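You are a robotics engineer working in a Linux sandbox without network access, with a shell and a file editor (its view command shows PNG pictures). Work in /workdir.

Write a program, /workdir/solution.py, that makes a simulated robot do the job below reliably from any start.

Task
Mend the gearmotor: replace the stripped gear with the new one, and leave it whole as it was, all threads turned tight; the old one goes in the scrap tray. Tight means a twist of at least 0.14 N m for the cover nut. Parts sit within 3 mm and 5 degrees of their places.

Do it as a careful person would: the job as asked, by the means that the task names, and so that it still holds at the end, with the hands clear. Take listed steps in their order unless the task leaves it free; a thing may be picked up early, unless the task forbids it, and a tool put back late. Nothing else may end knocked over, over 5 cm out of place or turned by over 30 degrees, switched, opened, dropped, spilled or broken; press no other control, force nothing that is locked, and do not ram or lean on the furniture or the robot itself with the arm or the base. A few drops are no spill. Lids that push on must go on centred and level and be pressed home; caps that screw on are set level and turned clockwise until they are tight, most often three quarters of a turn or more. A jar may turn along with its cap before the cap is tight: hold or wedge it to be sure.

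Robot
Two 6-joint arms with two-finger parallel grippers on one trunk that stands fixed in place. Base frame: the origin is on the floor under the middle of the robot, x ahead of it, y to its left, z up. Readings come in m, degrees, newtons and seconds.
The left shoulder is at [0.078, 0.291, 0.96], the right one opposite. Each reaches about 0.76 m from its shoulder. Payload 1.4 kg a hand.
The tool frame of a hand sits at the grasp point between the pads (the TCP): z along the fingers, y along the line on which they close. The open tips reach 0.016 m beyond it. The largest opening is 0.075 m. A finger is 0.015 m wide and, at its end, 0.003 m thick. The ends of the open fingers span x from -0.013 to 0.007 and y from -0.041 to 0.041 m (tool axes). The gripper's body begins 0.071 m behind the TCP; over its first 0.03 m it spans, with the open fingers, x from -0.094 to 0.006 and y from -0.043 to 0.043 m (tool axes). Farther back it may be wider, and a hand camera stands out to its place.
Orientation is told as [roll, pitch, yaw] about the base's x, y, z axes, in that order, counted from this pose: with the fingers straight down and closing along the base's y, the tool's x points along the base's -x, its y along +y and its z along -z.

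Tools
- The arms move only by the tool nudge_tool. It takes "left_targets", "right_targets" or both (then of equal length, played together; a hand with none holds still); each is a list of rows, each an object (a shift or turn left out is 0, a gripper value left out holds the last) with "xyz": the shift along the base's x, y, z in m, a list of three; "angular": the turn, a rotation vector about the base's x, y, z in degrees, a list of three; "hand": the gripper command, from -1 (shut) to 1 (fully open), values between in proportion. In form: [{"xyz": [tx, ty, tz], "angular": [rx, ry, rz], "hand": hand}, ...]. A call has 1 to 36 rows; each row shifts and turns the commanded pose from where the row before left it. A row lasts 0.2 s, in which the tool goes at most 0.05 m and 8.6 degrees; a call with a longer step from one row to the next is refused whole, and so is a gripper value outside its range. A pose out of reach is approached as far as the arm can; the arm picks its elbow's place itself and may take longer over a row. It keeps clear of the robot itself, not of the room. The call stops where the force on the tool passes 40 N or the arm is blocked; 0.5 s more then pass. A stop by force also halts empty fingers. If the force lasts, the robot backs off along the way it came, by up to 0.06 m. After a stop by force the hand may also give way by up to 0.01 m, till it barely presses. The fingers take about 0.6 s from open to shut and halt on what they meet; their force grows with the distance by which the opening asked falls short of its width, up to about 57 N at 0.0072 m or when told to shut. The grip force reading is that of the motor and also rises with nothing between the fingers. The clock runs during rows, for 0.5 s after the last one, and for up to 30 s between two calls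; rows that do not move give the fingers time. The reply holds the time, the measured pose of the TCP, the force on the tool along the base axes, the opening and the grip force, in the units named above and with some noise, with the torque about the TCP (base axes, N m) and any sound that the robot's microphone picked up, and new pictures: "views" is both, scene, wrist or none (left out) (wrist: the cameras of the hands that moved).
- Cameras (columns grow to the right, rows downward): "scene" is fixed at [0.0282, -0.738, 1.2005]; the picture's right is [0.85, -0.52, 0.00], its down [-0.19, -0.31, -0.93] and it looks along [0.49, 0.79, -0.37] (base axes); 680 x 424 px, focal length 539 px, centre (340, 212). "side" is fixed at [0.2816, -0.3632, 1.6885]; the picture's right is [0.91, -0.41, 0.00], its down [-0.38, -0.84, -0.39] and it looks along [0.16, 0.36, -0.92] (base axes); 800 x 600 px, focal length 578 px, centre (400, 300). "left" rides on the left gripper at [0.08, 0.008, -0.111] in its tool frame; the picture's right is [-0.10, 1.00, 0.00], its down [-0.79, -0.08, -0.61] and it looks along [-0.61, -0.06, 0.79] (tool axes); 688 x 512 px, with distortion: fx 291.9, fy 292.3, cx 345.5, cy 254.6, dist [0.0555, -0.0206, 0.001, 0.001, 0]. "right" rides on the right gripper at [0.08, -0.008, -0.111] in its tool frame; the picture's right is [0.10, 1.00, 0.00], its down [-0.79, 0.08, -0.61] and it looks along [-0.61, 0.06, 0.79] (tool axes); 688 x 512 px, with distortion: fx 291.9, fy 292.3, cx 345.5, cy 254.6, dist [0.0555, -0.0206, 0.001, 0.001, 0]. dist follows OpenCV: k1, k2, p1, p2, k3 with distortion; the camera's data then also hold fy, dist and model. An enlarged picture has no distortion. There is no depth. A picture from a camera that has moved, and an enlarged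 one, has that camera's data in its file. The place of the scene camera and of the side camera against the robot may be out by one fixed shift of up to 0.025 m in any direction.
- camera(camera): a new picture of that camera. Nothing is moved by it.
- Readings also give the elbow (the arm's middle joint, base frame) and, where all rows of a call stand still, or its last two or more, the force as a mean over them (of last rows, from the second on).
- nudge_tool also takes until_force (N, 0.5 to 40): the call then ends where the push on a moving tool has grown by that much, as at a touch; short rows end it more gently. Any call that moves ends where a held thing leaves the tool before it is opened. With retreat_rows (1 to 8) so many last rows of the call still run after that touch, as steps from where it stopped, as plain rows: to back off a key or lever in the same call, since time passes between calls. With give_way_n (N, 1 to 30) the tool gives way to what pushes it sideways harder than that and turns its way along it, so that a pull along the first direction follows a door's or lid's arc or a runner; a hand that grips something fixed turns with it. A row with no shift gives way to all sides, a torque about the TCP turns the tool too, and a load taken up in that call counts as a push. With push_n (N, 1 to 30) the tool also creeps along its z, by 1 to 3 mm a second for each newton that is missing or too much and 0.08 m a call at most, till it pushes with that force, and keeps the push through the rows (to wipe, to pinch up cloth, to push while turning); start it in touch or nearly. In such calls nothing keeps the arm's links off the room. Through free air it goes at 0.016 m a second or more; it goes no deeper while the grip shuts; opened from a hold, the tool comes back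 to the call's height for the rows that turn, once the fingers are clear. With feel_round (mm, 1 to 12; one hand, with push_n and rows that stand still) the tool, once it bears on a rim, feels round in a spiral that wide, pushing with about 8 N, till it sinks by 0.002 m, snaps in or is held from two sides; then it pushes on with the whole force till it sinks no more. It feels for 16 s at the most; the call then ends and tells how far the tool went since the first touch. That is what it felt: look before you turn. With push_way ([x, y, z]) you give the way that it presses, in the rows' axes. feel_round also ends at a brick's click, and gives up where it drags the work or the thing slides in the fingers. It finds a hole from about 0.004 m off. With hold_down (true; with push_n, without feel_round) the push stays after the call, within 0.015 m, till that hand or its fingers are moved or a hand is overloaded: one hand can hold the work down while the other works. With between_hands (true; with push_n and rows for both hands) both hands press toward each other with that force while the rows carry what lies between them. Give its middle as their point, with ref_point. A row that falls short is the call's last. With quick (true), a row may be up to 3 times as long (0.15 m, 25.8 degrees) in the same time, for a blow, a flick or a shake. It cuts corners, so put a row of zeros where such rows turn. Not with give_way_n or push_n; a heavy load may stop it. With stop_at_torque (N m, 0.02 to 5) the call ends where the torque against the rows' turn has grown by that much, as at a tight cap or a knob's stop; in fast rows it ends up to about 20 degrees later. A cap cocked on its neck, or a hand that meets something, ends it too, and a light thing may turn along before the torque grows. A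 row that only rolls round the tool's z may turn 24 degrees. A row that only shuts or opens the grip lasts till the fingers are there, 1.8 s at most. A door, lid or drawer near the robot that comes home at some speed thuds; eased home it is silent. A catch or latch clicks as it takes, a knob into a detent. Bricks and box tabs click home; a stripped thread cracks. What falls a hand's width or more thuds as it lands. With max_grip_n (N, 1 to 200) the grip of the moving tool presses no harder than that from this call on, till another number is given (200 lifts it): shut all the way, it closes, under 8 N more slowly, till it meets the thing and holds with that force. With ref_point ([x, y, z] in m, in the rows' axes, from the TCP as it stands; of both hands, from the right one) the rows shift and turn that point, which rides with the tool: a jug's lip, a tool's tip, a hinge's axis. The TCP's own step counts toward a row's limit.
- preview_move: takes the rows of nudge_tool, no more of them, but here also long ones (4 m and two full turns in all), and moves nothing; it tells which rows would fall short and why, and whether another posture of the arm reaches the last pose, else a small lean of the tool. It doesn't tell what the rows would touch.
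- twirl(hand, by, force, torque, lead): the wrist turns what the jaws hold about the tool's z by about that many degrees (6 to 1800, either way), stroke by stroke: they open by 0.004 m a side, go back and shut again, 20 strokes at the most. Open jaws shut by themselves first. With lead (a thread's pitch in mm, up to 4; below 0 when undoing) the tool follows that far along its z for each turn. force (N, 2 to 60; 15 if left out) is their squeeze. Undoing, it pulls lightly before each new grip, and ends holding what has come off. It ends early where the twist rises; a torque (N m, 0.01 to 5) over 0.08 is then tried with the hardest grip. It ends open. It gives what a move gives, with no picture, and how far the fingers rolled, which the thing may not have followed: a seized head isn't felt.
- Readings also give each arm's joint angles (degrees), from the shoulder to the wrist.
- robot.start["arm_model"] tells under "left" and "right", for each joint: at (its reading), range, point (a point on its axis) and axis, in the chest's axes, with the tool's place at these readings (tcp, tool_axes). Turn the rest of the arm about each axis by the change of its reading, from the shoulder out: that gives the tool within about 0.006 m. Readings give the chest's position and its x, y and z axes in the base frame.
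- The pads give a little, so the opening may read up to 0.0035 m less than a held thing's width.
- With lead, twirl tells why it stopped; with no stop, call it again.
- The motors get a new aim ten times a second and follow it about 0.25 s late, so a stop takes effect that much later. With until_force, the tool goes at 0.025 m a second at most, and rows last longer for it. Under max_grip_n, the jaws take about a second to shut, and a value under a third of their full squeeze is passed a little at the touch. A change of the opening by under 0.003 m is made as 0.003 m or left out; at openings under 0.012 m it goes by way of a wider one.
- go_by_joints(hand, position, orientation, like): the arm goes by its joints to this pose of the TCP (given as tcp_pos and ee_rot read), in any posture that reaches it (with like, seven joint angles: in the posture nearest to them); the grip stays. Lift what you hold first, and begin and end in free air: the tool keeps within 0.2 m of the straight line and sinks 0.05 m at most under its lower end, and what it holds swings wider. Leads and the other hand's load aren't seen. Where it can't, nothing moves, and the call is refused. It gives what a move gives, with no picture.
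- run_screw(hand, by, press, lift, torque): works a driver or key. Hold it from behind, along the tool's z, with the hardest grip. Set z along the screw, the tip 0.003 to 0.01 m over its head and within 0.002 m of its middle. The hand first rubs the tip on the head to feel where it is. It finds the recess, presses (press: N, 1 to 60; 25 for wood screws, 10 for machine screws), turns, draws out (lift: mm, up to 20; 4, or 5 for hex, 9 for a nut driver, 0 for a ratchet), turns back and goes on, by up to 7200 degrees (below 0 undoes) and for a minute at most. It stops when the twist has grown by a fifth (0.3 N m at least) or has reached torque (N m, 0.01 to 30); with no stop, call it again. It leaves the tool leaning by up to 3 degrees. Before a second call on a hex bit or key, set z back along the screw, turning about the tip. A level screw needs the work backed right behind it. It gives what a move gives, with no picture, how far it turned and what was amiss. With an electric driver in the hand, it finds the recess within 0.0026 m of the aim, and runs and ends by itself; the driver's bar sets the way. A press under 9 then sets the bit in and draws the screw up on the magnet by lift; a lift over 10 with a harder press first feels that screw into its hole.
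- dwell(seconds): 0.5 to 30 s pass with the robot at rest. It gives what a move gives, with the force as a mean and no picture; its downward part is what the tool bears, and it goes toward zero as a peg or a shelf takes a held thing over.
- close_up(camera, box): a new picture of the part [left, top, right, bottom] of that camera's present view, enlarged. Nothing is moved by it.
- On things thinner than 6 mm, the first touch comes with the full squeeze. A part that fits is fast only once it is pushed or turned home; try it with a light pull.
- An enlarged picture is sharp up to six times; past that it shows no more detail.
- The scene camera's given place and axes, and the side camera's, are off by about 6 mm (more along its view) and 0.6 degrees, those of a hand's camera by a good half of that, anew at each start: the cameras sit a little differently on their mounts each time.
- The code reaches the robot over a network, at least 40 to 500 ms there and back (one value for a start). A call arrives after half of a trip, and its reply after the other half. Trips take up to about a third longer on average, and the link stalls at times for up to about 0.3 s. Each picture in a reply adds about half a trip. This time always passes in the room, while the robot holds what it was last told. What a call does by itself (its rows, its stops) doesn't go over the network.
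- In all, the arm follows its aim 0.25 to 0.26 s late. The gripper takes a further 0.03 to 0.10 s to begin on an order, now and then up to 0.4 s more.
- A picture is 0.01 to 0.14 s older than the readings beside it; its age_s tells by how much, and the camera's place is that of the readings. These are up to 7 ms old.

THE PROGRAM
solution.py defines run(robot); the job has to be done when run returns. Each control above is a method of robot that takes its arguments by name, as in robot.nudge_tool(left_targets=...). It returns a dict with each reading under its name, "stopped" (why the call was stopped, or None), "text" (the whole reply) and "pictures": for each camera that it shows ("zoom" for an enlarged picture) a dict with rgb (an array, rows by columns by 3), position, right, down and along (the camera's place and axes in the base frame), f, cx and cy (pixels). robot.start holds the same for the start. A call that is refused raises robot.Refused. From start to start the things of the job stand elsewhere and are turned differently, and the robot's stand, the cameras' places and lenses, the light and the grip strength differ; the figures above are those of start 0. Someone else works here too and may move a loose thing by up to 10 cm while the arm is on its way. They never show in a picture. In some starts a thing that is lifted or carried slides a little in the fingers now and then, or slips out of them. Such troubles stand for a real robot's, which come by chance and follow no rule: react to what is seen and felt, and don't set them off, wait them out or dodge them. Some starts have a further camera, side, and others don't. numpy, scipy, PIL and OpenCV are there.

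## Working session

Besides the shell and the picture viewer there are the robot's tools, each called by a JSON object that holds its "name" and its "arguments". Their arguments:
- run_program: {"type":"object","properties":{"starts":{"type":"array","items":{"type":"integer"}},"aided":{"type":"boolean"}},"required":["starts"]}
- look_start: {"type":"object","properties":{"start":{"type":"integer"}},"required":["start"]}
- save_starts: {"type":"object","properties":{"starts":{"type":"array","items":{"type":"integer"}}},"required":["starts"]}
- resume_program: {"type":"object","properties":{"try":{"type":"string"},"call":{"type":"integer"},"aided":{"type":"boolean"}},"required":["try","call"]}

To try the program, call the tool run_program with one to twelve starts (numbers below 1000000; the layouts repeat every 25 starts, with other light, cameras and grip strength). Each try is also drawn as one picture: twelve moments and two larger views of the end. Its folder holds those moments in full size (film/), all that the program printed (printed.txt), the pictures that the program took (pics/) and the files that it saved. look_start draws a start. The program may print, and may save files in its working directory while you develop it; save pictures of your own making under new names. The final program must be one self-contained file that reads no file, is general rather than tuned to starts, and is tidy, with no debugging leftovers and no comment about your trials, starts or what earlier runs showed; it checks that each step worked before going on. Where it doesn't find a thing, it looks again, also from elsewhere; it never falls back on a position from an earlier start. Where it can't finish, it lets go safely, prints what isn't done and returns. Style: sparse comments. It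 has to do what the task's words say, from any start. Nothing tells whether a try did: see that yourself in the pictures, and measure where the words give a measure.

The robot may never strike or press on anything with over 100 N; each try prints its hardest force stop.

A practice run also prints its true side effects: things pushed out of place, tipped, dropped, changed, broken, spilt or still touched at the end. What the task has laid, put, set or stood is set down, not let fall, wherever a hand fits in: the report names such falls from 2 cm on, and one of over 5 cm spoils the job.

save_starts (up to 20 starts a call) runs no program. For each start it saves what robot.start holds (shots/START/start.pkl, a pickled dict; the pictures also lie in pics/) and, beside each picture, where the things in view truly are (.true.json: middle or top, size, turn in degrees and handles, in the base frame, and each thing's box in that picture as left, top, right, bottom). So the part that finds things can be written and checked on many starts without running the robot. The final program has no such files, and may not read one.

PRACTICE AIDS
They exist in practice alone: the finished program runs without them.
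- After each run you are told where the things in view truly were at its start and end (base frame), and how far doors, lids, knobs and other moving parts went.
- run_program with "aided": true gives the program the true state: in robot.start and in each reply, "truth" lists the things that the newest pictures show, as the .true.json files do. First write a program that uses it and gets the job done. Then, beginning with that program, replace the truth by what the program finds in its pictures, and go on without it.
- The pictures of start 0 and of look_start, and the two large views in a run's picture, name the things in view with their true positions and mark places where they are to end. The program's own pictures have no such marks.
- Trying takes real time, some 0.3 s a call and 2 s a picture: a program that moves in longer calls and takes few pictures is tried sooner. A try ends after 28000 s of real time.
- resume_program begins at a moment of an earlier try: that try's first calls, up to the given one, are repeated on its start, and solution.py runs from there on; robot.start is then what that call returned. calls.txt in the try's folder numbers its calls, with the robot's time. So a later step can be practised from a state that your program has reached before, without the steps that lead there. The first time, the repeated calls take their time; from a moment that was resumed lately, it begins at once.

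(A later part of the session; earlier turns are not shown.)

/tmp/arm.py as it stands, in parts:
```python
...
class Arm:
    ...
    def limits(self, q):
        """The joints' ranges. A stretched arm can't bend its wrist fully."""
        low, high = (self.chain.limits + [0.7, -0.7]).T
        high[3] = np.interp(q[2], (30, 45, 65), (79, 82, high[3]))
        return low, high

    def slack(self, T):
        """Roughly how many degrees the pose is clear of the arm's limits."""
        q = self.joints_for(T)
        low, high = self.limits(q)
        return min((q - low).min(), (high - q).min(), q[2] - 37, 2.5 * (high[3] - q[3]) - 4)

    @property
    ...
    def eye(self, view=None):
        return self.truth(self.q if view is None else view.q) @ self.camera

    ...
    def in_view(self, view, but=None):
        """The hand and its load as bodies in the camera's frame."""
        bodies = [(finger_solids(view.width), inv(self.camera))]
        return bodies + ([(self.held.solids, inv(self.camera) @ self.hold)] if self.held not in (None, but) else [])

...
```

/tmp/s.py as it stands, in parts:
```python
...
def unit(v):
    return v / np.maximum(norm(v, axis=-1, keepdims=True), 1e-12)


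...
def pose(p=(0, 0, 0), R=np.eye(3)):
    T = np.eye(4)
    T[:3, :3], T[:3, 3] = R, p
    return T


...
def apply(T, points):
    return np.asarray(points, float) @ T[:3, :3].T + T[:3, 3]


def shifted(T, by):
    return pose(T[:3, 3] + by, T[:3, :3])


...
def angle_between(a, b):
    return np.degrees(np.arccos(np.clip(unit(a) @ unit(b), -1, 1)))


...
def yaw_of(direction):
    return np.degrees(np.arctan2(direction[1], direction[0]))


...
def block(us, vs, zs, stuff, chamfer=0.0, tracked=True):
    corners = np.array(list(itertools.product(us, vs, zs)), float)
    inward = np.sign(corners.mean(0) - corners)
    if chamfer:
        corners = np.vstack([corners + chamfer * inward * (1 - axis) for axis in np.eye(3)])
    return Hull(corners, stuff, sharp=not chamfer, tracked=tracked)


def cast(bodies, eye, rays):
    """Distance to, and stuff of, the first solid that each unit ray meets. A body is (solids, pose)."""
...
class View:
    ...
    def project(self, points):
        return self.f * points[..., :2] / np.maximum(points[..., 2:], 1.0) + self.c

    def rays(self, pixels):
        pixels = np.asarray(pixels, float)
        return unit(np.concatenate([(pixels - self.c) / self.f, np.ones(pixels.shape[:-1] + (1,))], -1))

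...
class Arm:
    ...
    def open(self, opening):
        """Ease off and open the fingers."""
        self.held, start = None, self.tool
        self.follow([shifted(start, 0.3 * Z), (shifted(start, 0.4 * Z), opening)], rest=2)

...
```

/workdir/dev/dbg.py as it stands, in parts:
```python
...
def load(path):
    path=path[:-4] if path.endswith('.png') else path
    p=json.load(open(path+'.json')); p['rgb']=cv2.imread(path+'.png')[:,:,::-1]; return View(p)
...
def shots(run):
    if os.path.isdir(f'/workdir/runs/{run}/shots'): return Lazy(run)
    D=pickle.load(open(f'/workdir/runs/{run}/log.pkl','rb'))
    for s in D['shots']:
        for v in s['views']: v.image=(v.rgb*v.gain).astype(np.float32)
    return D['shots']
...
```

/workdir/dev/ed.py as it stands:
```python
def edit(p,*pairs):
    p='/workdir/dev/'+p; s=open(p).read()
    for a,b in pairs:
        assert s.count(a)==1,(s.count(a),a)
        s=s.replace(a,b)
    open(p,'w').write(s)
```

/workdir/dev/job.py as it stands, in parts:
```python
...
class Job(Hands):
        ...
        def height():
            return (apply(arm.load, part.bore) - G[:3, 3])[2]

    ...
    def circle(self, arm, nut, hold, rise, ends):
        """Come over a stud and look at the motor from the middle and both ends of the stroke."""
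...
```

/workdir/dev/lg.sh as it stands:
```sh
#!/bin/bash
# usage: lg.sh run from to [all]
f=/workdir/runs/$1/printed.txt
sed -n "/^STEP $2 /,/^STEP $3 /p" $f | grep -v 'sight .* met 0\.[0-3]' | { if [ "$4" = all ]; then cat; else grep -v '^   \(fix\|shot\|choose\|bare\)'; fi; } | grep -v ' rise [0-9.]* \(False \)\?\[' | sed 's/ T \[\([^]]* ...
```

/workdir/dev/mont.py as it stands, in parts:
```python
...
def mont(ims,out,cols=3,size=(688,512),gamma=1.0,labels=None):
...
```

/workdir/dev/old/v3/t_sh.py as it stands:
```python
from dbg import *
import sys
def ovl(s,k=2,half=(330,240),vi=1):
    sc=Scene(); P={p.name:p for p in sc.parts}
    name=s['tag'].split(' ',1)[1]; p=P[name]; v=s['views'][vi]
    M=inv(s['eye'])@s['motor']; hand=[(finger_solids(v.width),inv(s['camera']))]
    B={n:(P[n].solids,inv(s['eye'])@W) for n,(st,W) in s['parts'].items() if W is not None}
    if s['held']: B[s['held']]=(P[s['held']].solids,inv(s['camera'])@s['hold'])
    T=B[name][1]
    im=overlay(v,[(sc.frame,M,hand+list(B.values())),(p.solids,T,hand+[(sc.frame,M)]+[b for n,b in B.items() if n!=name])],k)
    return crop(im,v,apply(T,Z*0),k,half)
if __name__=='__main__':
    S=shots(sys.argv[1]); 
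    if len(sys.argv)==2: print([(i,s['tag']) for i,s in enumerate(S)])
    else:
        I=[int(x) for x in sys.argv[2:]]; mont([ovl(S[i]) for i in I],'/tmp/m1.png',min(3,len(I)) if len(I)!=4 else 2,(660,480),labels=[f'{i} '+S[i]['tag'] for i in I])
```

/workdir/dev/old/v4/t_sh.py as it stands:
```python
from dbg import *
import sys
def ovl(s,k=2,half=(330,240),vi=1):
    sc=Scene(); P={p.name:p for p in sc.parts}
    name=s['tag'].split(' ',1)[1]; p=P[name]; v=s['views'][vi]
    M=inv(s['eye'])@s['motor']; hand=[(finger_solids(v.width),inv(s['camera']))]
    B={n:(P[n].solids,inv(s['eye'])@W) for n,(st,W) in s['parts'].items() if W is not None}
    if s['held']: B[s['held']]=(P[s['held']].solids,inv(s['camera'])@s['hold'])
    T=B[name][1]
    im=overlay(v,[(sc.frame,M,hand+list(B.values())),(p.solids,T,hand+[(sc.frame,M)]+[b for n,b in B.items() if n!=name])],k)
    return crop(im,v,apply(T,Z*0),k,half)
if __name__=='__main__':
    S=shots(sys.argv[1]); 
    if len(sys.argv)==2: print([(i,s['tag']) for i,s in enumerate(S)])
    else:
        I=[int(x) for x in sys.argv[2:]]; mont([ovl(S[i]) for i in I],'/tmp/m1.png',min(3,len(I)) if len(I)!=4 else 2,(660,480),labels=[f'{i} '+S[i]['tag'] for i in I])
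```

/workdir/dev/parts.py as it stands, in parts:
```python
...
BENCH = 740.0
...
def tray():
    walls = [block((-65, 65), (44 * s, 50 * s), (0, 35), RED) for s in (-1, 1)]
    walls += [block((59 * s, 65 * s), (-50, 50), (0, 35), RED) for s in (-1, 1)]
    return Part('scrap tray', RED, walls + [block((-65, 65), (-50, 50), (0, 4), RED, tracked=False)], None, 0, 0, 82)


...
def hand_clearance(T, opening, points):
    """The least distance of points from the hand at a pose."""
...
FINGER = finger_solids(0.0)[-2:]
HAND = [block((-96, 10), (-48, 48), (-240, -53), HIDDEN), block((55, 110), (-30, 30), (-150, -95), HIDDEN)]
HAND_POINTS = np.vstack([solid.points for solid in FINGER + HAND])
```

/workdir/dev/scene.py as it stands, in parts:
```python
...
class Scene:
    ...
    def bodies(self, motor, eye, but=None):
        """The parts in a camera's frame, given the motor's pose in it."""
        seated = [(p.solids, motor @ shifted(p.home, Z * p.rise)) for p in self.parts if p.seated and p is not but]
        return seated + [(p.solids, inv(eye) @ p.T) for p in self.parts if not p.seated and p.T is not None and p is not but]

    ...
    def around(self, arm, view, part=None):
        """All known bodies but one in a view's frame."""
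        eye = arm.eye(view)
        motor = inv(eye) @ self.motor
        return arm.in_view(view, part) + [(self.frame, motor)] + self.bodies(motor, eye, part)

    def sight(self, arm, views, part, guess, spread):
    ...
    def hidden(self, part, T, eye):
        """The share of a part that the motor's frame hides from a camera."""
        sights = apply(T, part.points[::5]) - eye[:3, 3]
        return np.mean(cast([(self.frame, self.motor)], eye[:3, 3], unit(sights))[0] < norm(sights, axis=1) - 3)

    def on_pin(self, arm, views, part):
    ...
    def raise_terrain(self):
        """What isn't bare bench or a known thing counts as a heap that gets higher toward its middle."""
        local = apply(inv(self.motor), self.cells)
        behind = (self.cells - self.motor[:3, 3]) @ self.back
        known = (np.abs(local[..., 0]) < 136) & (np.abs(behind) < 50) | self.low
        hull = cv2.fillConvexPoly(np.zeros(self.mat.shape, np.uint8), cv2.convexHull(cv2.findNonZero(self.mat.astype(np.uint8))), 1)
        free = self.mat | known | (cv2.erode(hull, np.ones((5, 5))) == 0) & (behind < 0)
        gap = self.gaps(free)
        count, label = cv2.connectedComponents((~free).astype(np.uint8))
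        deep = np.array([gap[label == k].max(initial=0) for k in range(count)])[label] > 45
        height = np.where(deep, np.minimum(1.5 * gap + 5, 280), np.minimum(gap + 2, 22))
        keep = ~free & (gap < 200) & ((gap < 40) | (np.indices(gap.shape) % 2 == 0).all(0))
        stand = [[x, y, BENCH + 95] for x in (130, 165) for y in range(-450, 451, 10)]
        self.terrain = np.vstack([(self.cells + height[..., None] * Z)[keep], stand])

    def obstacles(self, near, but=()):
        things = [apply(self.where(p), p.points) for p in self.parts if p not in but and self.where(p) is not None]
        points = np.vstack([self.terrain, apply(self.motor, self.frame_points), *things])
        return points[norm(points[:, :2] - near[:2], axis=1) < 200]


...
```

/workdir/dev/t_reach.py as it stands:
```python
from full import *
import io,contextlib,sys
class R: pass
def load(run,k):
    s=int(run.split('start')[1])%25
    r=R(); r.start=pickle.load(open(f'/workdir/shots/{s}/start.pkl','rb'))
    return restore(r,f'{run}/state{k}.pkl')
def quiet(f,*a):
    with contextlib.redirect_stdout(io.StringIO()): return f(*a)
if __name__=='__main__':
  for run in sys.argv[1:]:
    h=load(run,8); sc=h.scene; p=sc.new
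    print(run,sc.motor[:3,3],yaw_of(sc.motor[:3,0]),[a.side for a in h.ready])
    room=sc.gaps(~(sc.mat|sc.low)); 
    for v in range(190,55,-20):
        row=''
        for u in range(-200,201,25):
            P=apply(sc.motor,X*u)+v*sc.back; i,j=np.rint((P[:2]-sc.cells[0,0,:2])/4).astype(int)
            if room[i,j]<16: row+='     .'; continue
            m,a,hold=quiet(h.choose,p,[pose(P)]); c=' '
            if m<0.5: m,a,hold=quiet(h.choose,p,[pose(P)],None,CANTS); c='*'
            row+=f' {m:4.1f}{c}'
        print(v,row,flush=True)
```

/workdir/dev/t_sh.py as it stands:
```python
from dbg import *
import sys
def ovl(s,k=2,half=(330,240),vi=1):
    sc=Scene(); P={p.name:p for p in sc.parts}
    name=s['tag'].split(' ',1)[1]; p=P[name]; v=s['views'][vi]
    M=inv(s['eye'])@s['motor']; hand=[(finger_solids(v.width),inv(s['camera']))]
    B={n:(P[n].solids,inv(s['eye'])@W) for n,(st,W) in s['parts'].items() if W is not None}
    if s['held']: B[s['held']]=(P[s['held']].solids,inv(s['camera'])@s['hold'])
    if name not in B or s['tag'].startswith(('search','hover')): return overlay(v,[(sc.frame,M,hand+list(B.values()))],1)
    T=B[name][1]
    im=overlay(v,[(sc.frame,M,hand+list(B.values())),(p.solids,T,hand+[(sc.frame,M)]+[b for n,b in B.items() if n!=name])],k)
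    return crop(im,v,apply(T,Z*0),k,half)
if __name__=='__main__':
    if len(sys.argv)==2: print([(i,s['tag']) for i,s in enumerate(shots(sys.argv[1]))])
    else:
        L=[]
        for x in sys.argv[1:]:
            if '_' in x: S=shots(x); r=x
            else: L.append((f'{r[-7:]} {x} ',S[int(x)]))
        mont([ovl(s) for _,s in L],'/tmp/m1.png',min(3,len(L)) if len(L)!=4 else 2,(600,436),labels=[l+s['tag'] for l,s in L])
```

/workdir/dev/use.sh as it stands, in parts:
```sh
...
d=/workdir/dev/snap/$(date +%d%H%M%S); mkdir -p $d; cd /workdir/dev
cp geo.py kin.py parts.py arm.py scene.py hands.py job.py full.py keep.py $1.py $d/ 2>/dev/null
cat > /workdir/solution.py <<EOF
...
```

```bash
cd /workdir; for r in runs/036_*; do echo "$r: $(grep '^Trouble' $r/printed.txt | cut -c10-70 | uniq -c | tr -s ' ' | tr '\n' ';')"; done; W=330 bash dev/lg.sh 036_start142 7 9 all | grep -v 'sight\|colour' | head -60
```

```text
runs/036_start118:  1 the fingers missed the new gear.; 1 the gold gear would not go down.; 1 the cover would not go down.;
runs/036_start124:  1 the new gear has shifted in the fingers.; 1 the cover would not go down.;
runs/036_start127:  1 the new gear is not where it was.;
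runs/036_start130: 
runs/036_start131:  1 stopped in row 10 (left hand): the held thing left the tool; ; 1 stopped in row 5 (left hand): the held thing left the tool; t;
runs/036_start134:  1 stopped in row 12 (left hand): the held thing left the tool; ; 1 the fingers missed the first nut.;
runs/036_start138: 
runs/036_start141:  1 stopped in row 4 (right hand): the held thing left the tool; ; 1 stopped in row 12 (right hand): the held thing left the tool;;
runs/036_start142:  1 the scrap tray is not where it was.; 1 the stripped gear is not where it was.; 1 the stripped gear is not in the tray.; 7 the stripped gear is not where it was.;
runs/036_start143:  1 stopped in row 6 (left hand): the held thing left the tool; t;
runs/036_start146: 
runs/036_start148: 
STEP 7 call 247 real 1532
== scrap stripped gear at 479.1
 choose stripped gear r0:1.24 r10:1.56
 choose stripped gear r0:2.00 r10:1.90
 fix right True 0.9 maha 2.8 dtool [ 0.88 -1.6 -1.76] [-0.06 0.13 -0.1 ] [ 19. 43. 66. 61. 96. -27.]
 shot 19 over stripped gear
 fix right True 0.87 maha 8.9 dtool [-0.48 -0.79 0.31] [0.09 0.46 0.02] [ 19. 45. 74. 51. 96. -27.]
 shot 20 over stripped gear
 492.6 r at stripped gear [-57.43 -0.72 60.38] w 23.4 F [ 0.7 -0.1 0.7] T[0.04 0.03 0.01] 
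 494.1 r gripped [-57.38 -0.3 60.38] w 10.9 F [-0.3 -1.1 0.2] T[0.01 0. 0.04] 
 496.0 r drawn [-57.08 1.12 71.6 ] w 10.9 F [-3.1 -0.4 -0.9] T[ 0. -0.04 0.05] 
 fix right True 0.75 maha 2.4 dtool [0.93 0.93 0.15] [ 0.21 -0.24 0.1 ] [-53. -10. 134. 45. 95. -23.]
 shot 21 hover stripped gear
 tray 0.37 [ 0.26 2.29 0.17 -0.75 0.18 -0.84]
Trouble: the scrap tray is not where it was.
 fix right True 0.78 maha 4.6 dtool [ 0.4 -1.84 -2.29] [-0.25 0.08 -0.23] [34. 22. 98. 51. 85. 33.]
 shot 22 hover stripped gear
 bare 1.0 0 of 163
 515.3 r down 5 [ -10.09 -141.92 -1.37] w 10.9 F [ 0.6 -0.8 3.5] T[-0.01 0.06 0.02] 
 fix right True 0.85 maha 2.4 dtool [1.35 0.79 0.46] [ 0.23 -0.38 0.07] [-48. -6. 118. 58. 91. -35.]
 shot 23 search new gear
 found scrap tray [379.72 3.4 0.12] tilt 1.0
 choose stripped gear r0:2.00 r10:1.80
 choose stripped gear r0:2.00 r10:1.90
 fix right True 0.65 maha 0.4 dtool [-0.51 0.45 -0.28] [ 0.11 0.15 -0.04] [28. 24. 98. 56. 91. 72.]
 shot 24 over stripped gear
 fix right True 0.91 maha 0.8 dtool [ 0.26 -0.45 0.7 ] [-0.08 -0.08 -0.02] [ 29. 35. 106. 38. 90. 73.]
 shot 25 over stripped gear
Trouble: the stripped gear is not where it was.
 fix right True 0.84 maha 1.5 dtool [-0.39 -1.76 -0.33] [-0.29 0.14 -0.29] [ 39. 27. 79. 65. 91. -36.]
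 shot 26 search new gear
 found stripped gear [ 4.71 -169.57 0.31] tilt 4.6
 choose stripped gear r0:1.78 r10:1.70
 choose stripped gear l0:1.78 l10:1.70 l20:1.61 l30:1.53 l40:0.98 r0:1.78 r10:1.70 r20:1.61 r30:1.56 r40:1.46
 choose stripped gear l0:1.78 l10:1.70 l20:1.61 l30:1.53 l40:0.98
 choose stripped gear r0:1.78 r10:1.70 r20:1.61 r30:1.56 r40:1.46
 choose stripped gear 
 choose stripped gear r0:2.00 r10:1.90
 fix right True 0.84 maha 2.7 dtool [ 0.76 -0.57 -1.74] [-0.05 -0.01 -0.06] [38. 29. 90. 61. 87. 22.]
 shot 27 over stripped gear
 fix right True 0.74 maha 2.9 dtool [ 0.36 -0.74 0.61] [-0.05 -0.1 -0.33] [37. 41. 96. 46. 91. 21.]
 shot 28 over stripped gear
 561.4 r at stripped gear [ 4.46 -169.14 7.47] w 23.0 F [-2.3 -2. 0.8] T[ 0.03 -0.01 -0.03] 
 562.7 r gripped [ 4.04 -169.53 7.57] w 10.5 F [-1.2 -0.4 2.5] T[ 0.05 -0.03 0.02] 
 fix right True 0.74 maha 1.4 dtool [0.28 0.83 0.94] [ 0.2 -0.15 -0. ] [-30. 8. 118. 52. 91. 14.]
 shot 29 hover stripped gear
 bare 1.0 0 of 163
 575.3 r down 5 [272.78 32.57 2.21] w 10.5 F [ 0.4 -0.9 6.5] T[0.1 0.09 0.02] 
 choose stripped gear r0:2.00 r10:1.90
 fix right True 0.75 maha 0.9 dtool [ 0.67 -0.2 -0. ] [-0.05 -0.14 -0.03] [-30. 8. 119. 51. 91. 14.]
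 shot 30 over stripped gear
 shot 31 over stripped gear
 588.4 r at stripped gear [273.43 33.33 8.45] w 23.4 F [-0.1 0.1 0.4] T[-0.02 0.02 0.03] 
 589.7 r gripped [273.53 33.37 8.16] w 10.5 F [-1.1 -1.1 0.4] T[-0.01 -0.03 0. ] 
 shot 32 hover stripped gear
 tray 0.51 [-2.6 7.3 0.17 -0.51 0.09 -0. ]
 found scrap tray [382.3 -3.91 0.17] tilt 0.5
 601.9 r down 5 [382.98 -4.74 6.22] w 10.1 F [-0.1 0.8 9.1] T[-0.1 0.1 -0.05] 
 shot 33 over stripped gear
Trouble: the stripped gear is not in the tray.
```

View /workdir/runs/036_start142/film.png

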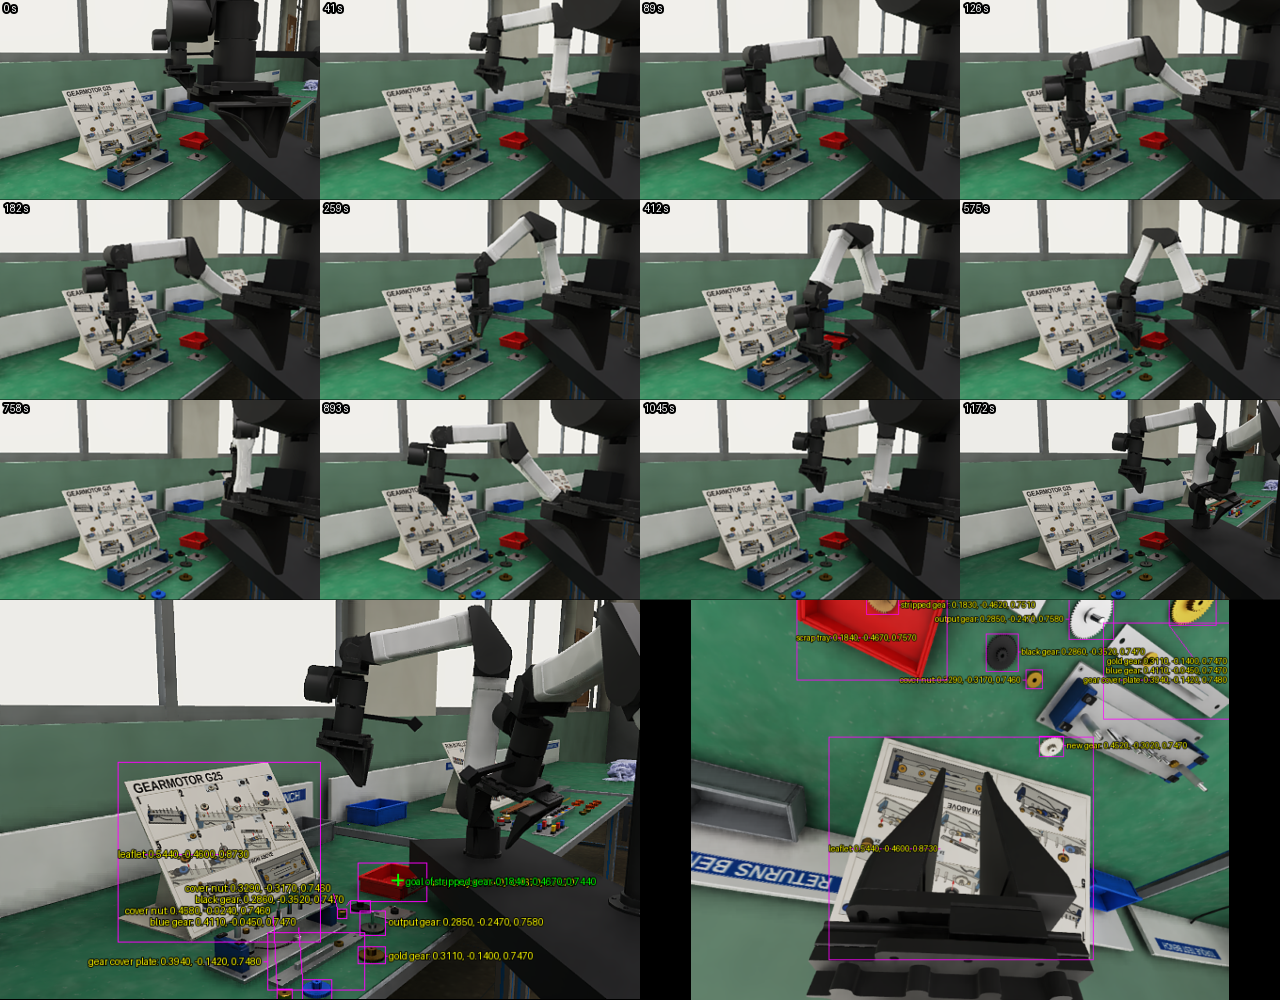

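```bash
cd /workdir; sed -n '/shot 33 /,$p' runs/036_start142/printed.txt | grep -v '^   \(choose\|bare\)\|^\.\.\.' | grep -v 'sight .* met 0\.[0-3]' | sed 's/  */ /g' | cut -c1-130 | head -70; grep -n "follow:" runs/036_start142/printed.txt | cut -c1-700 | head -3; python dev/t_sh.py 036_start142 21 32 33 34 35 36
```

```text
 shot 33 over stripped gear
Trouble: the stripped gear is not in the tray.
 shot 34 search new gear
 sight stripped gear met 0.59 d [ 1.67 0.8 0.49 -2.24 -3.19 -0. ]
 sight stripped gear met 0.51 d [ 2.05 1.31 -0.35 8.93 8.25 0. ]
 sight stripped gear met 0.58 d [ 1.16 1.63 0.32 9.79 -13.47 0.01]
 sight stripped gear met 0.67 d [ 0.27 1.93 -0.04 17.8 1.64 -0.01]
 sight stripped gear met 0.96 d [ 2.17 -0.24 -0.88 2.36 6.38 -0. ]
 sight stripped gear met 0.43 d [ 0.41 2.1 -1.48 16.14 7.78 0. ]
 sight stripped gear met 0.45 d [-0.45 2.03 -0.54 11.19 10.47 -0.05]
 sight stripped gear met 0.42 d [-1.13 1.42 -0. 5.34 21.33 -0. ]
 sight stripped gear met 0.48 d [-2.39 0.87 0.28 -1.96 15. -0. ]
 sight stripped gear met 0.51 d [ -2.03 -0.57 0.8 -11.15 19.15 0.04]
 sight stripped gear met 0.48 d [ -1.77 -2.57 0.1 -18.8 1.41 0.01]
 sight stripped gear met 0.51 d [ 0.3 -3.2 -0.17 -15.53 -0.97 -0. ]
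 sight stripped gear met 0.49 d [ 1.97 -2.14 -0.27 -18.5 -0.25 0.01]
 sight stripped gear met 0.43 d [ 2.89 -0.55 -1.2 -14.38 -10.11 0.05]
 sight stripped gear met 0.47 d [ 2.64 0.86 -2.35 -10.32 -18.51 0.05]
 sight stripped gear met 0.44 d [ 1.92 1.56 -2.71 15.53 -14.22 0.07]
 sight stripped gear met 0.46 d [ 1.56 1.9 -2.85 15.01 -3.87 -0.06]
 sight stripped gear met 0.47 d [-0.15 -0.63 -0.6 0.95 19.54 0.01]
 colour 0.88
 found stripped gear [384.68 -4.53 5.28] tilt 10.4
 shot 35 over stripped gear
 sight stripped gear met 0.45 d [ -1.06 0.3 -0.45 -15.16 4.07 -0. ]
 sight stripped gear met 0.44 d [ -0.46 0.81 -0.42 -6.65 -10.53 0. ]
 sight stripped gear met 0.45 d [ -0.1 1.27 -0.69 9.45 -10.44 -0. ]
 sight stripped gear met 0.46 d [-0.66 1.46 -1.09 16.9 4.19 0. ]
 sight stripped gear met 0.45 d [-1.6 1.12 -0.75 9.24 18.71 0. ]
 colour 0.47
 shot 36 over stripped gear
Trouble: the stripped gear is not where it was.
 shot 37 search new gear
 sight stripped gear met 0.96 d [ 0.7 1.49 -0.13 -0.44 -0.1 -0. ]
 sight stripped gear met 0.47 d [ 0.32 0.96 -1.22 -4.2 -7. -0.01]
 sight stripped gear met 0.64 d [ 2.95 1.64 -0.75 11.24 -17.58 0.02]
 sight stripped gear met 0.43 d [ 1.46 -2.36 -1.34 2.26 0.1 0. ]
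 sight stripped gear met 0.62 d [ 1.17 1.66 -1.58 11.04 11.28 0.02]
 sight stripped gear met 0.48 d [ 1.32 2.35 -1.14 15.49 7.98 -0.01]
 sight stripped gear met 0.47 d [-0.21 2.84 -0.03 11.85 8.6 -0. ]
 sight stripped gear met 0.44 d [-2.21 2.4 0.25 5.81 21.58 -0.08]
 sight stripped gear met 0.48 d [-2.95 0.35 0.89 -1.54 21.9 -0.02]
 sight stripped gear met 0.48 d [ -2.35 -1.43 0.93 -23.81 10.94 0.06]
 sight stripped gear met 0.49 d [ -0.84 -2.89 0.46 -17.97 2.71 0.01]
 sight stripped gear met 0.5 d [ 1.26 -2.92 -0.5 -14.93 0.93 -0. ]
 sight stripped gear met 0.48 d [ 2.21 -1.3 -0.78 -19.89 0.26 0.02]
 sight stripped gear met 0.41 d [ 2.66 -0. -2.59 -11.35 -6.42 -0.01]
 sight stripped gear met 0.51 d [ 1.77 0.41 -2.35 -2.92 -19.67 -0.1 ]
 sight stripped gear met 0.44 d [ 1.91 0.54 -3.05 19.08 -10.66 -0.03]
 sight stripped gear met 0.5 d [ 2.43 1.36 -2.93 14.53 -5.9 -0.03]
 sight stripped gear met 0.47 d [ 1.22 -0.38 -1.63 2.66 21.89 0.03]
 colour 0.97
 found stripped gear [386.39 -8.14 -0.13] tilt 0.5
 shot 38 over stripped gear
 sight stripped gear met 0.7 d [ 5.86 -0.56 0.79 -1.29 0.27 0. ]
 sight stripped gear met 0.73 d [ -1.77 0.74 0.7 -17.89 0.96 0.01]
 sight stripped gear met 0.62 d [-1.32 0.4 -1.4 -9.11 -9.7 0. ]
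 sight stripped gear met 0.57 d [ -1.25 1.11 -1.15 6.36 -10.07 0.02]
 sight stripped gear met 0.59 d [-2.09 1.44 -0.61 14.38 4.41 0. ]
 sight stripped gear met 0.82 d [-2.06 1.08 -0. 6.53 15.89 0.02]
 sight stripped gear met 0.53 d [ -2.68 2.24 1.38 -7.84 -10.11 -0. ]
 sight stripped gear met 0.4 d [-1.46 1.52 -3.06 13.1 -9.12 0.05]
 sight stripped gear met 0.46 d [ 4.08 4.08 -2.43 7.64 -1.67 0.01]
 sight stripped gear met 0.43 d [ 1.63 1.12 3. -27.58 21.46 0.03]
 sight stripped gear met 0.45 d [ -3.34 -2.32 -1.33 -26.4 -5.01 -0.06]
 sight stripped gear met 0.44 d [ -1.1 1.49 4.14 -22.95 -12.9 0.01]
 sight stripped gear met 0.41 d [ 0.73 -0.08 2.18 -3.86 -3.29 -0.01]
 sight stripped gear met 0.42 d [ -0.74 0.03 2.9 -1.1 -13.48 0.02]
 sight stripped gear met 0.41 d [ -0.69 0.79 2.93 2.78 -22.59 0.02]
 sight stripped gear met 0.42 d [ 0.52 0.04 2.15 9.09 -23.8 0.23]
556:   follow: ['time: 676.9', 'left hand out of reach, approached as far as the arm can: row 32 (row 32: the arm would meet the other arm; short by 0.004 m and 1.0 degrees)', "left joints allow a turn about the tool's z of: [0.0, -30.0]"] q [-82.35  45.35  51.6   59.21  89.07  70.13] cmd [-89.89  49.23  47.14  58.79  89.17  75.36] [-69.24 -29.1   -7.52]
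612:   follow: ['time: 735.4', 'left hand out of reach, approached as far as the arm can: row 32 (row 32: the arm would meet the other arm; short by 0.003 m and 1.0 degrees)', "left joints allow a turn about the tool's z of: [0.0, -30.0]"] q [-82.08  45.56  52.04  59.04  89.05  70.59] cmd [-89.9   49.29  47.22  58.91  89.18  75.39] [-71.79 -29.49  -4.61]
669:   follow: ['time: 806.4', 'left hand out of reach, approached as far as the arm can: row 32 (row 32: the arm would meet the other arm; short by 0.003 m and 1.0 degrees)', "left joints allow a turn about the tool's z of: [0.0, -30.0]"] q [-82.02  45.01  53.43  58.07  88.72  70.4 ] cmd [-89.9   49.3   47.22  59.25  89.18  75.39] [-71.2  -29.05  -3.17]
```

View /tmp/m1.png

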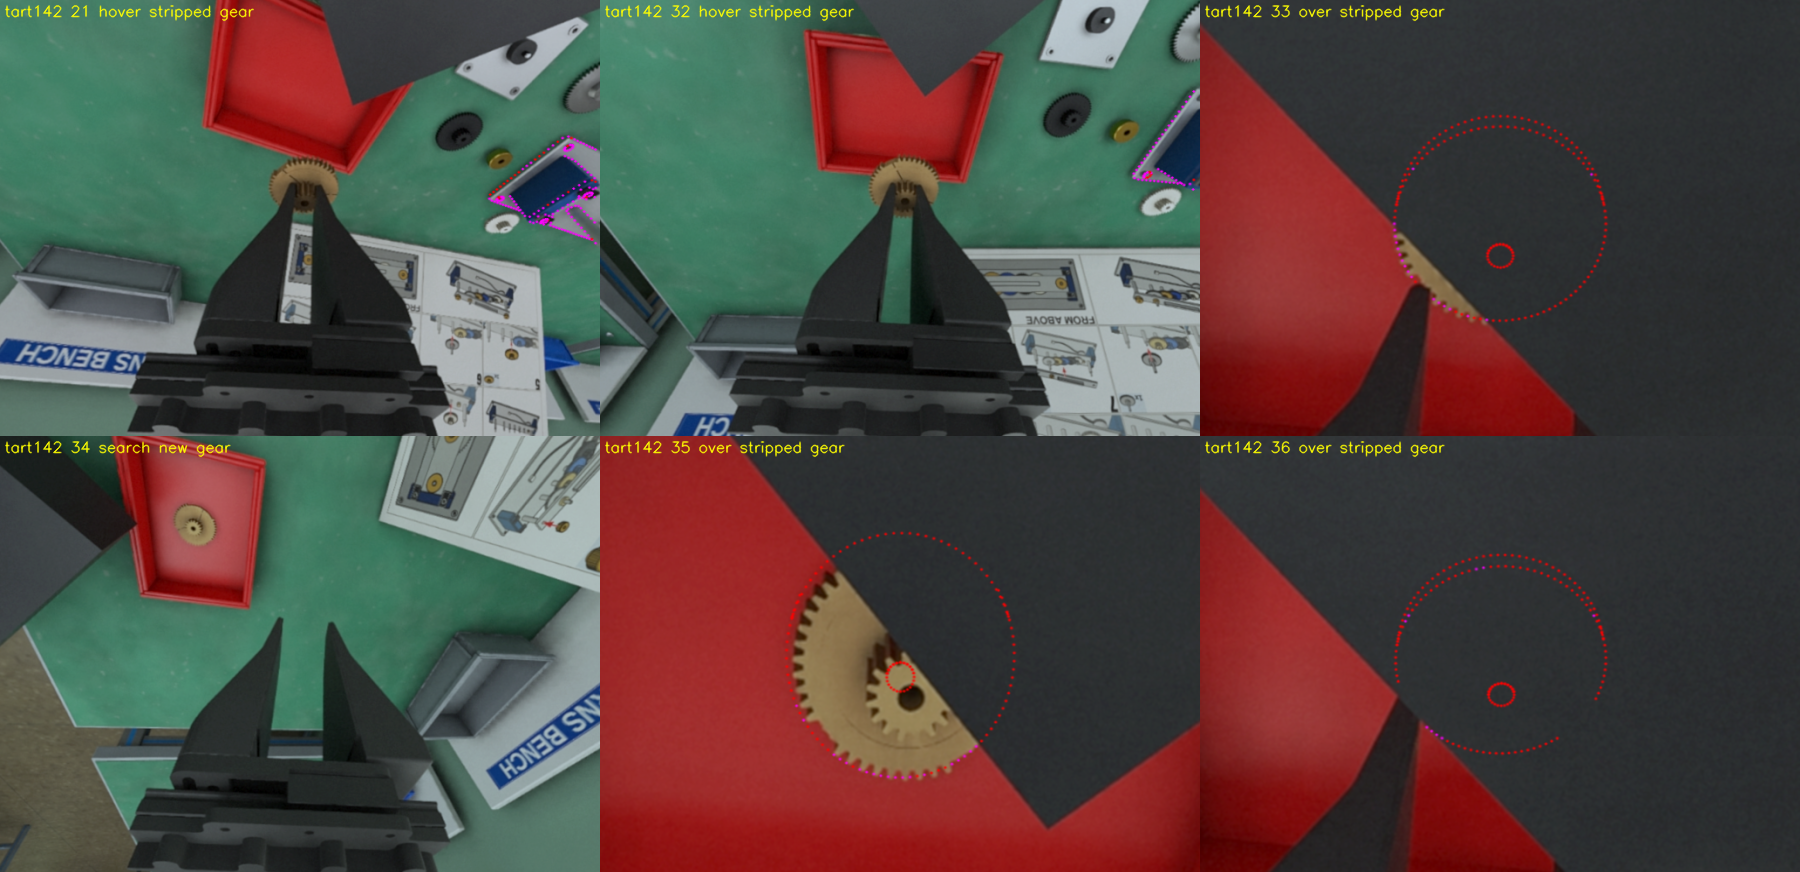

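```bash
cd /workdir/dev; cat t_sh.py mont.py; cat > t_stand.py <<'EOF'
from dbg import *
S=shots('036_start142'); A=np.zeros((3,3)); b=np.zeros(3); L=[]
for i,k,px in ((21,0,(353,104)),(32,0,(325,96)),(34,0,(137,88)),(35,1,(446,393))):
    s=S[i]; v=s['views'][k]; p=np.array(px)*v.size/[600,436]
    g=cv2.cvtColor(v.rgb,cv2.COLOR_RGB2GRAY); r=s['eye'][:3,:3]@v.rays(p); o=s['eye'][:3,3]; P=np.eye(3)-np.outer(r,r); A+=P; b+=P@o; L.append((o,r)); print(i,v.size,o)
c=np.linalg.solve(A,b); print(c,[norm(np.cross(c-o,r)).round(1) for o,r in L], S[21]['motor'][:3,3])
EOF
python t_stand.py
```

```text
from dbg import *
import sys
def ovl(s,k=2,half=(330,240),vi=1):
    sc=Scene(); P={p.name:p for p in sc.parts}
    name=s['tag'].split(' ',1)[1]; p=P[name]; v=s['views'][vi]
    M=inv(s['eye'])@s['motor']; hand=[(finger_solids(v.width),inv(s['camera']))]
    B={n:(P[n].solids,inv(s['eye'])@W) for n,(st,W) in s['parts'].items() if W is not None}
    if s['held']: B[s['held']]=(P[s['held']].solids,inv(s['camera'])@s['hold'])
    if name not in B or s['tag'].startswith(('search','hover')): return overlay(v,[(sc.frame,M,hand+list(B.values()))],1)
    T=B[name][1]
    im=overlay(v,[(sc.frame,M,hand+list(B.values())),(p.solids,T,hand+[(sc.frame,M)]+[b for n,b in B.items() if n!=name])],k)
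    return crop(im,v,apply(T,Z*0),k,half)
if __name__=='__main__':
    if len(sys.argv)==2: print([(i,s['tag']) for i,s in enumerate(shots(sys.argv[1]))])
    else:
        L=[]
        for x in sys.argv[1:]:
            if '_' in x: S=shots(x); r=x
            else: L.append((f'{r[-7:]} {x} ',S[int(x)]))
        mont([ovl(s) for _,s in L],'/tmp/m1.png',min(3,len(L)) if len(L)!=4 else 2,(600,436),labels=[l+s['tag'] for l,s in L])
import cv2,sys,numpy as np
def mont(ims,out,cols=3,size=(688,512),gamma=1.0,labels=None):
    o=[]
    for i,im in enumerate(ims):
        lab=None
        if isinstance(im,str): lab=im.split('/')[-1][:-4]; im=cv2.imread(im)
        if labels: lab=labels[i]
        im=cv2.resize(im,size,interpolation=cv2.INTER_AREA)
        if gamma!=1: im=(255*(im/255.)**gamma).astype(np.uint8)
        if lab: cv2.putText(im,str(lab),(4,16),0,0.5,(0,255,255),1,cv2.LINE_AA)
        o.append(im)
    while len(o)%cols: o.append(np.zeros_like(o[0]))
    cv2.imwrite(out,np.vstack([np.hstack(o[i:i+cols]) for i in range(0,len(o),cols)]))
if __name__=='__main__':
    out,cols,w,h,g=sys.argv[1],int(sys.argv[2]),int(sys.argv[3]),int(sys.argv[4]),float(sys.argv[5])
    mont(sys.argv[6:],out,cols,(w,h),g)
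21 [688 512] [ 112.17 -437.77  980.08]
32 [688 512] [ 137.85 -429.34  996.47]
34 [688 512] [ 279.9 -445.8 1037.8]
35 [688 510] [ 111.27 -413.29  972.08]
[ 183.61 -440.87  852.89] [np.float64(9.1), np.float64(12.7), np.float64(8.1), np.float64(16.7)] [ 458.92 -198.18  740.  ]
```

```bash
cd /workdir/dev; cat > t_stand.py <<'EOF'
from dbg import *
S=shots('036_start142'); ims=[]
for i in (21,32,33,34,35,23):
    s=S[i]; v=s['views'][0]; im=(255*(v.rgb[:,:,::-1]/255.)**0.6).astype(np.uint8).copy()
    for z,col in ((835,(0,255,255)),(860,(255,0,255))):
        for P in ([[165,y,z] for y in range(-450,0,5)]+[[x,-450,z] for x in range(0,165,5)]):
            q=apply(inv(s['eye']),P)
            if q[2]>10: cv2.circle(im,tuple(int(a) for a in v.project(q)),1,col,-1)
    ims.append(im[:300])
mont(ims,'/tmp/m1.png',3,(688,300))
EOF
python t_stand.py
```

```text
(no output)
```

View /tmp/m1.png

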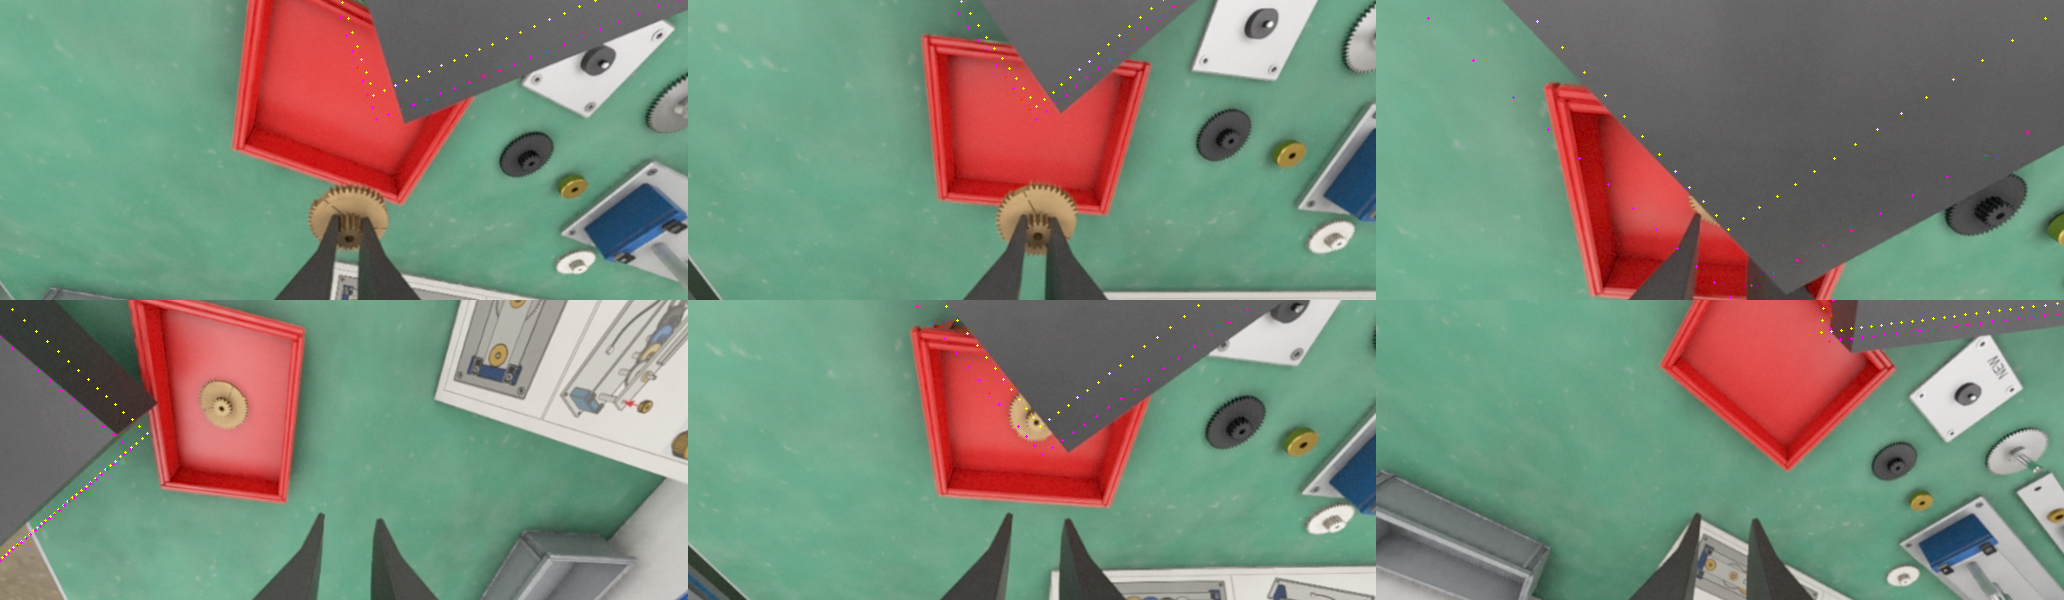

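```bash
cd /workdir/dev; cat > t_stand.py <<'EOF'
from dbg import *
S=shots('036_start142'); A=np.zeros((3,3)); b=np.zeros(3); L=[]
for i,px in ((21,(405,123)),(32,(373,113)),(33,(410,293)),(34,(118,135)),(35,(380,152)),(23,(477,52))):
    s=S[i]; v=s['views'][0]; r=s['eye'][:3,:3]@v.rays(px); o=s['eye'][:3,3]; P=np.eye(3)-np.outer(r,r); A+=P; b+=P@o; L.append((o,r))
c=np.linalg.solve(A,b); print(c,[float(norm(np.cross(c-o,r)).round(1)) for o,r in L], [o for o,r in L])
s=S[34]; r=s['eye'][:3,:3]@s['views'][0].rays((156,106)); o=s['eye'][:3,3]; t=(c-o)[:2]@r[:2]/(r[:2]@r[:2]); print(o+t*r)
import pickle
for k in (0,5,16,17):
    st=pickle.load(open(f'/workdir/shots/{k}/start.pkl','rb')); print(st['chest position'], st['arm_model']['right']['point'][0])
EOF
python t_stand.py
```

```text
[ 168.86 -440.15  863.03] [0.3, 0.4, 0.8, 1.5, 0.2, 1.6] [array([ 112.17, -437.77,  980.08]), array([ 137.85, -429.34,  996.47]), array([ 130.6 , -424.95,  902.53]), array([ 279.9, -445.8, 1037.8]), array([ 111.27, -413.29,  972.08]), array([ 133.36, -481.2 , 1040.44])]
[ 168.8  -442.1   806.87]
[0.0, 0.0001, 0.9601] [0.06, -0.3, -0.0409]
[-0.0002, 0.0002, 0.96] [0.06, -0.3, -0.0409]
[-0.0002, 0.0001, 0.96] [0.06, -0.3, -0.0409]
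[-0.0, 0.0001, 0.96] [0.06, -0.3, -0.0409]
```

```bash
cd /workdir/dev; python - <<'EOF'
from ed import edit
edit('parts.py',("HAND_POINTS = np.vstack([solid.points for solid in FINGER + HAND])\n","""HAND_POINTS = np.vstack([solid.points for solid in FINGER + HAND])
STAND = block((-100, 172), (-444, 444), (803, 865), HIDDEN, tracked=False)  # the plate that carries the arms
"""))
edit('scene.py',("""        stand = [[x, y, BENCH + 95] for x in (130, 165) for y in range(-450, 451, 10)]
        self.terrain = np.vstack([(self.cells + height[..., None] * Z)[keep], stand])
""","""        self.terrain = np.vstack([(self.cells + height[..., None] * Z)[keep], STAND.rim()])
"""),
("        return arm.in_view(view, part) + [(self.frame, motor)] + self.bodies(motor, eye, part)\n",
 "        return arm.in_view(view, part) + [(self.frame, motor), ([STAND], inv(eye))] + self.bodies(motor, eye, part)\n"),
('''        """The share of a part that the motor's frame hides from a camera."""
        sights = apply(T, part.points[::5]) - eye[:3, 3]
        return np.mean(cast([(self.frame, self.motor)], eye[:3, 3], unit(sights))[0] < norm(sights, axis=1) - 3)
''','''        """The share of a part that the motor's frame or the robot's stand hides from a camera."""
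        sights = apply(T, part.points[::5]) - eye[:3, 3]
        depth, _ = cast([(self.frame, self.motor), ([STAND], np.eye(4))], eye[:3, 3], unit(sights))
        return np.mean(depth < norm(sights, axis=1) - 3)
'''))
edit('arm.py',("""        return min((q - low).min(), (high - q).min(), q[2] - 37, 2.5 * (high[3] - q[3]) - 4)
""","""        inward = -q[0] * np.sign(self.chain.base[1])
        return min((q - low).min(), (high - q).min(), q[2] - 37, 2.5 * (high[3] - q[3]) - 4, 68 - inward)
"""),('''is clear of the arm's limits."""''','''is clear of the arm's limits and of the other arm."""'''))
EOF
cat > t_tr.py <<'EOF'
from t_reach import *
for run in ('036_start142','031_start117','036_start141','036_start148','036_start146'):
    h=load(run,7); sc=h.scene; p=sc.old; sc.raise_terrain(); print(run,sc.tray.T[:3,3],yaw_of(sc.tray.T[:3,0]))
    for v in (-12,0,12):
        row=''
        for u in (-25,0,25):
            T=sc.tray.T@pose([u,v,4]); m,a,hold=quiet(h.choose,p,[T]); G=h.way(a,p,T,hold)[1]; H=G@inv(hold)
            row+=f' {m:5.2f}{a.side[0]}{angle_between(hold[2,:3],-Z):02.0f} h{yaw_of(G[:3,0]):4.0f} hid{sc.hidden(p,T,shifted(H,30*Z)@a.camera):.1f} cl{hand_clearance(H,23,sc.obstacles(T[:3,3],[p])):3.0f} |'
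        print(v,row)
EOF
python t_tr.py
```

```text
036_start142 [ 198.76 -476.74  740.  ] 46.067818530893334
-12   1.67r20 h -59 hid1.0 cl  7 |  1.21r00 h  46 hid0.0 cl  4 |  1.46r10 h-119 hid0.0 cl  6 |
0   1.06r00 h-134 hid0.0 cl  3 |  1.46r00 h-104 hid0.0 cl  5 |  1.33r00 h -89 hid0.0 cl  4 |
12   1.07r10 h -59 hid1.0 cl  5 |  1.05r00 h-104 hid0.0 cl  2 |  0.75r10 h -29 hid1.0 cl  3 |
031_start117 [ 195.88 -477.37  740.  ] 46.15858891495784
-12   1.56r20 h -59 hid1.0 cl  6 |  1.10r10 h  31 hid0.0 cl  3 |  1.29r10 h  16 hid0.0 cl  4 |
0   1.12r10 h   1 hid0.0 cl  3 |  1.45r00 h-104 hid0.0 cl  5 |  1.33r00 h -89 hid0.0 cl  4 |
12   0.95r10 h -59 hid1.0 cl  4 | -1.72r00 h-104 hid0.0 cl -0 | -0.90r10 h -29 hid1.0 cl  1 |
036_start141 [ 220.36 -503.65  740.  ] 45.99184793806735
-12   1.70r20 h-104 hid0.0 cl  8 |  1.75r20 h -89 hid0.0 cl  8 |  1.75r20 h   1 hid0.0 cl  8 |
0   1.75r00 h  31 hid0.0 cl  9 |  1.80r10 h -89 hid0.0 cl 10 |  1.75r00 h-119 hid0.0 cl  9 |
12   1.80r00 h -14 hid0.0 cl  7 |  1.79r00 h -89 hid0.0 cl  7 |  1.73r00 h -89 hid0.0 cl  7 |
036_start148 [ 504.82 -352.3   740.  ] 87.76224952125293
-12   1.94r10 h  -0 hid0.0 cl  8 |  1.95r10 h  -0 hid0.0 cl  9 |  1.95r10 h  -0 hid0.0 cl  9 |
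0   1.94r10 h  -0 hid0.0 cl  8 |  1.95r10 h  -0 hid0.0 cl 17 |  1.95r10 h  -0 hid0.0 cl  9 |
12   1.94r10 h  -0 hid0.0 cl  8 |  1.95r10 h  -0 hid0.0 cl 18 |  1.95r10 h  -0 hid0.0 cl  9 |
036_start146 [ 500.45 -134.82  740.  ] 147.2161491338509
-12   1.90r20 h   1 hid0.0 cl  8 |  1.88r20 h   1 hid0.0 cl  8 |  1.81r10 h -29 hid0.0 cl  8 |
0   1.90r20 h   1 hid0.0 cl  9 |  1.95r10 h   1 hid0.0 cl 11 |  1.90r10 h -14 hid0.0 cl 11 |
12   1.80r10 h  46 hid0.0 cl  9 |  1.85r10 h  31 hid0.0 cl  8 |  1.81r00 h  16 hid0.0 cl  8 |
```

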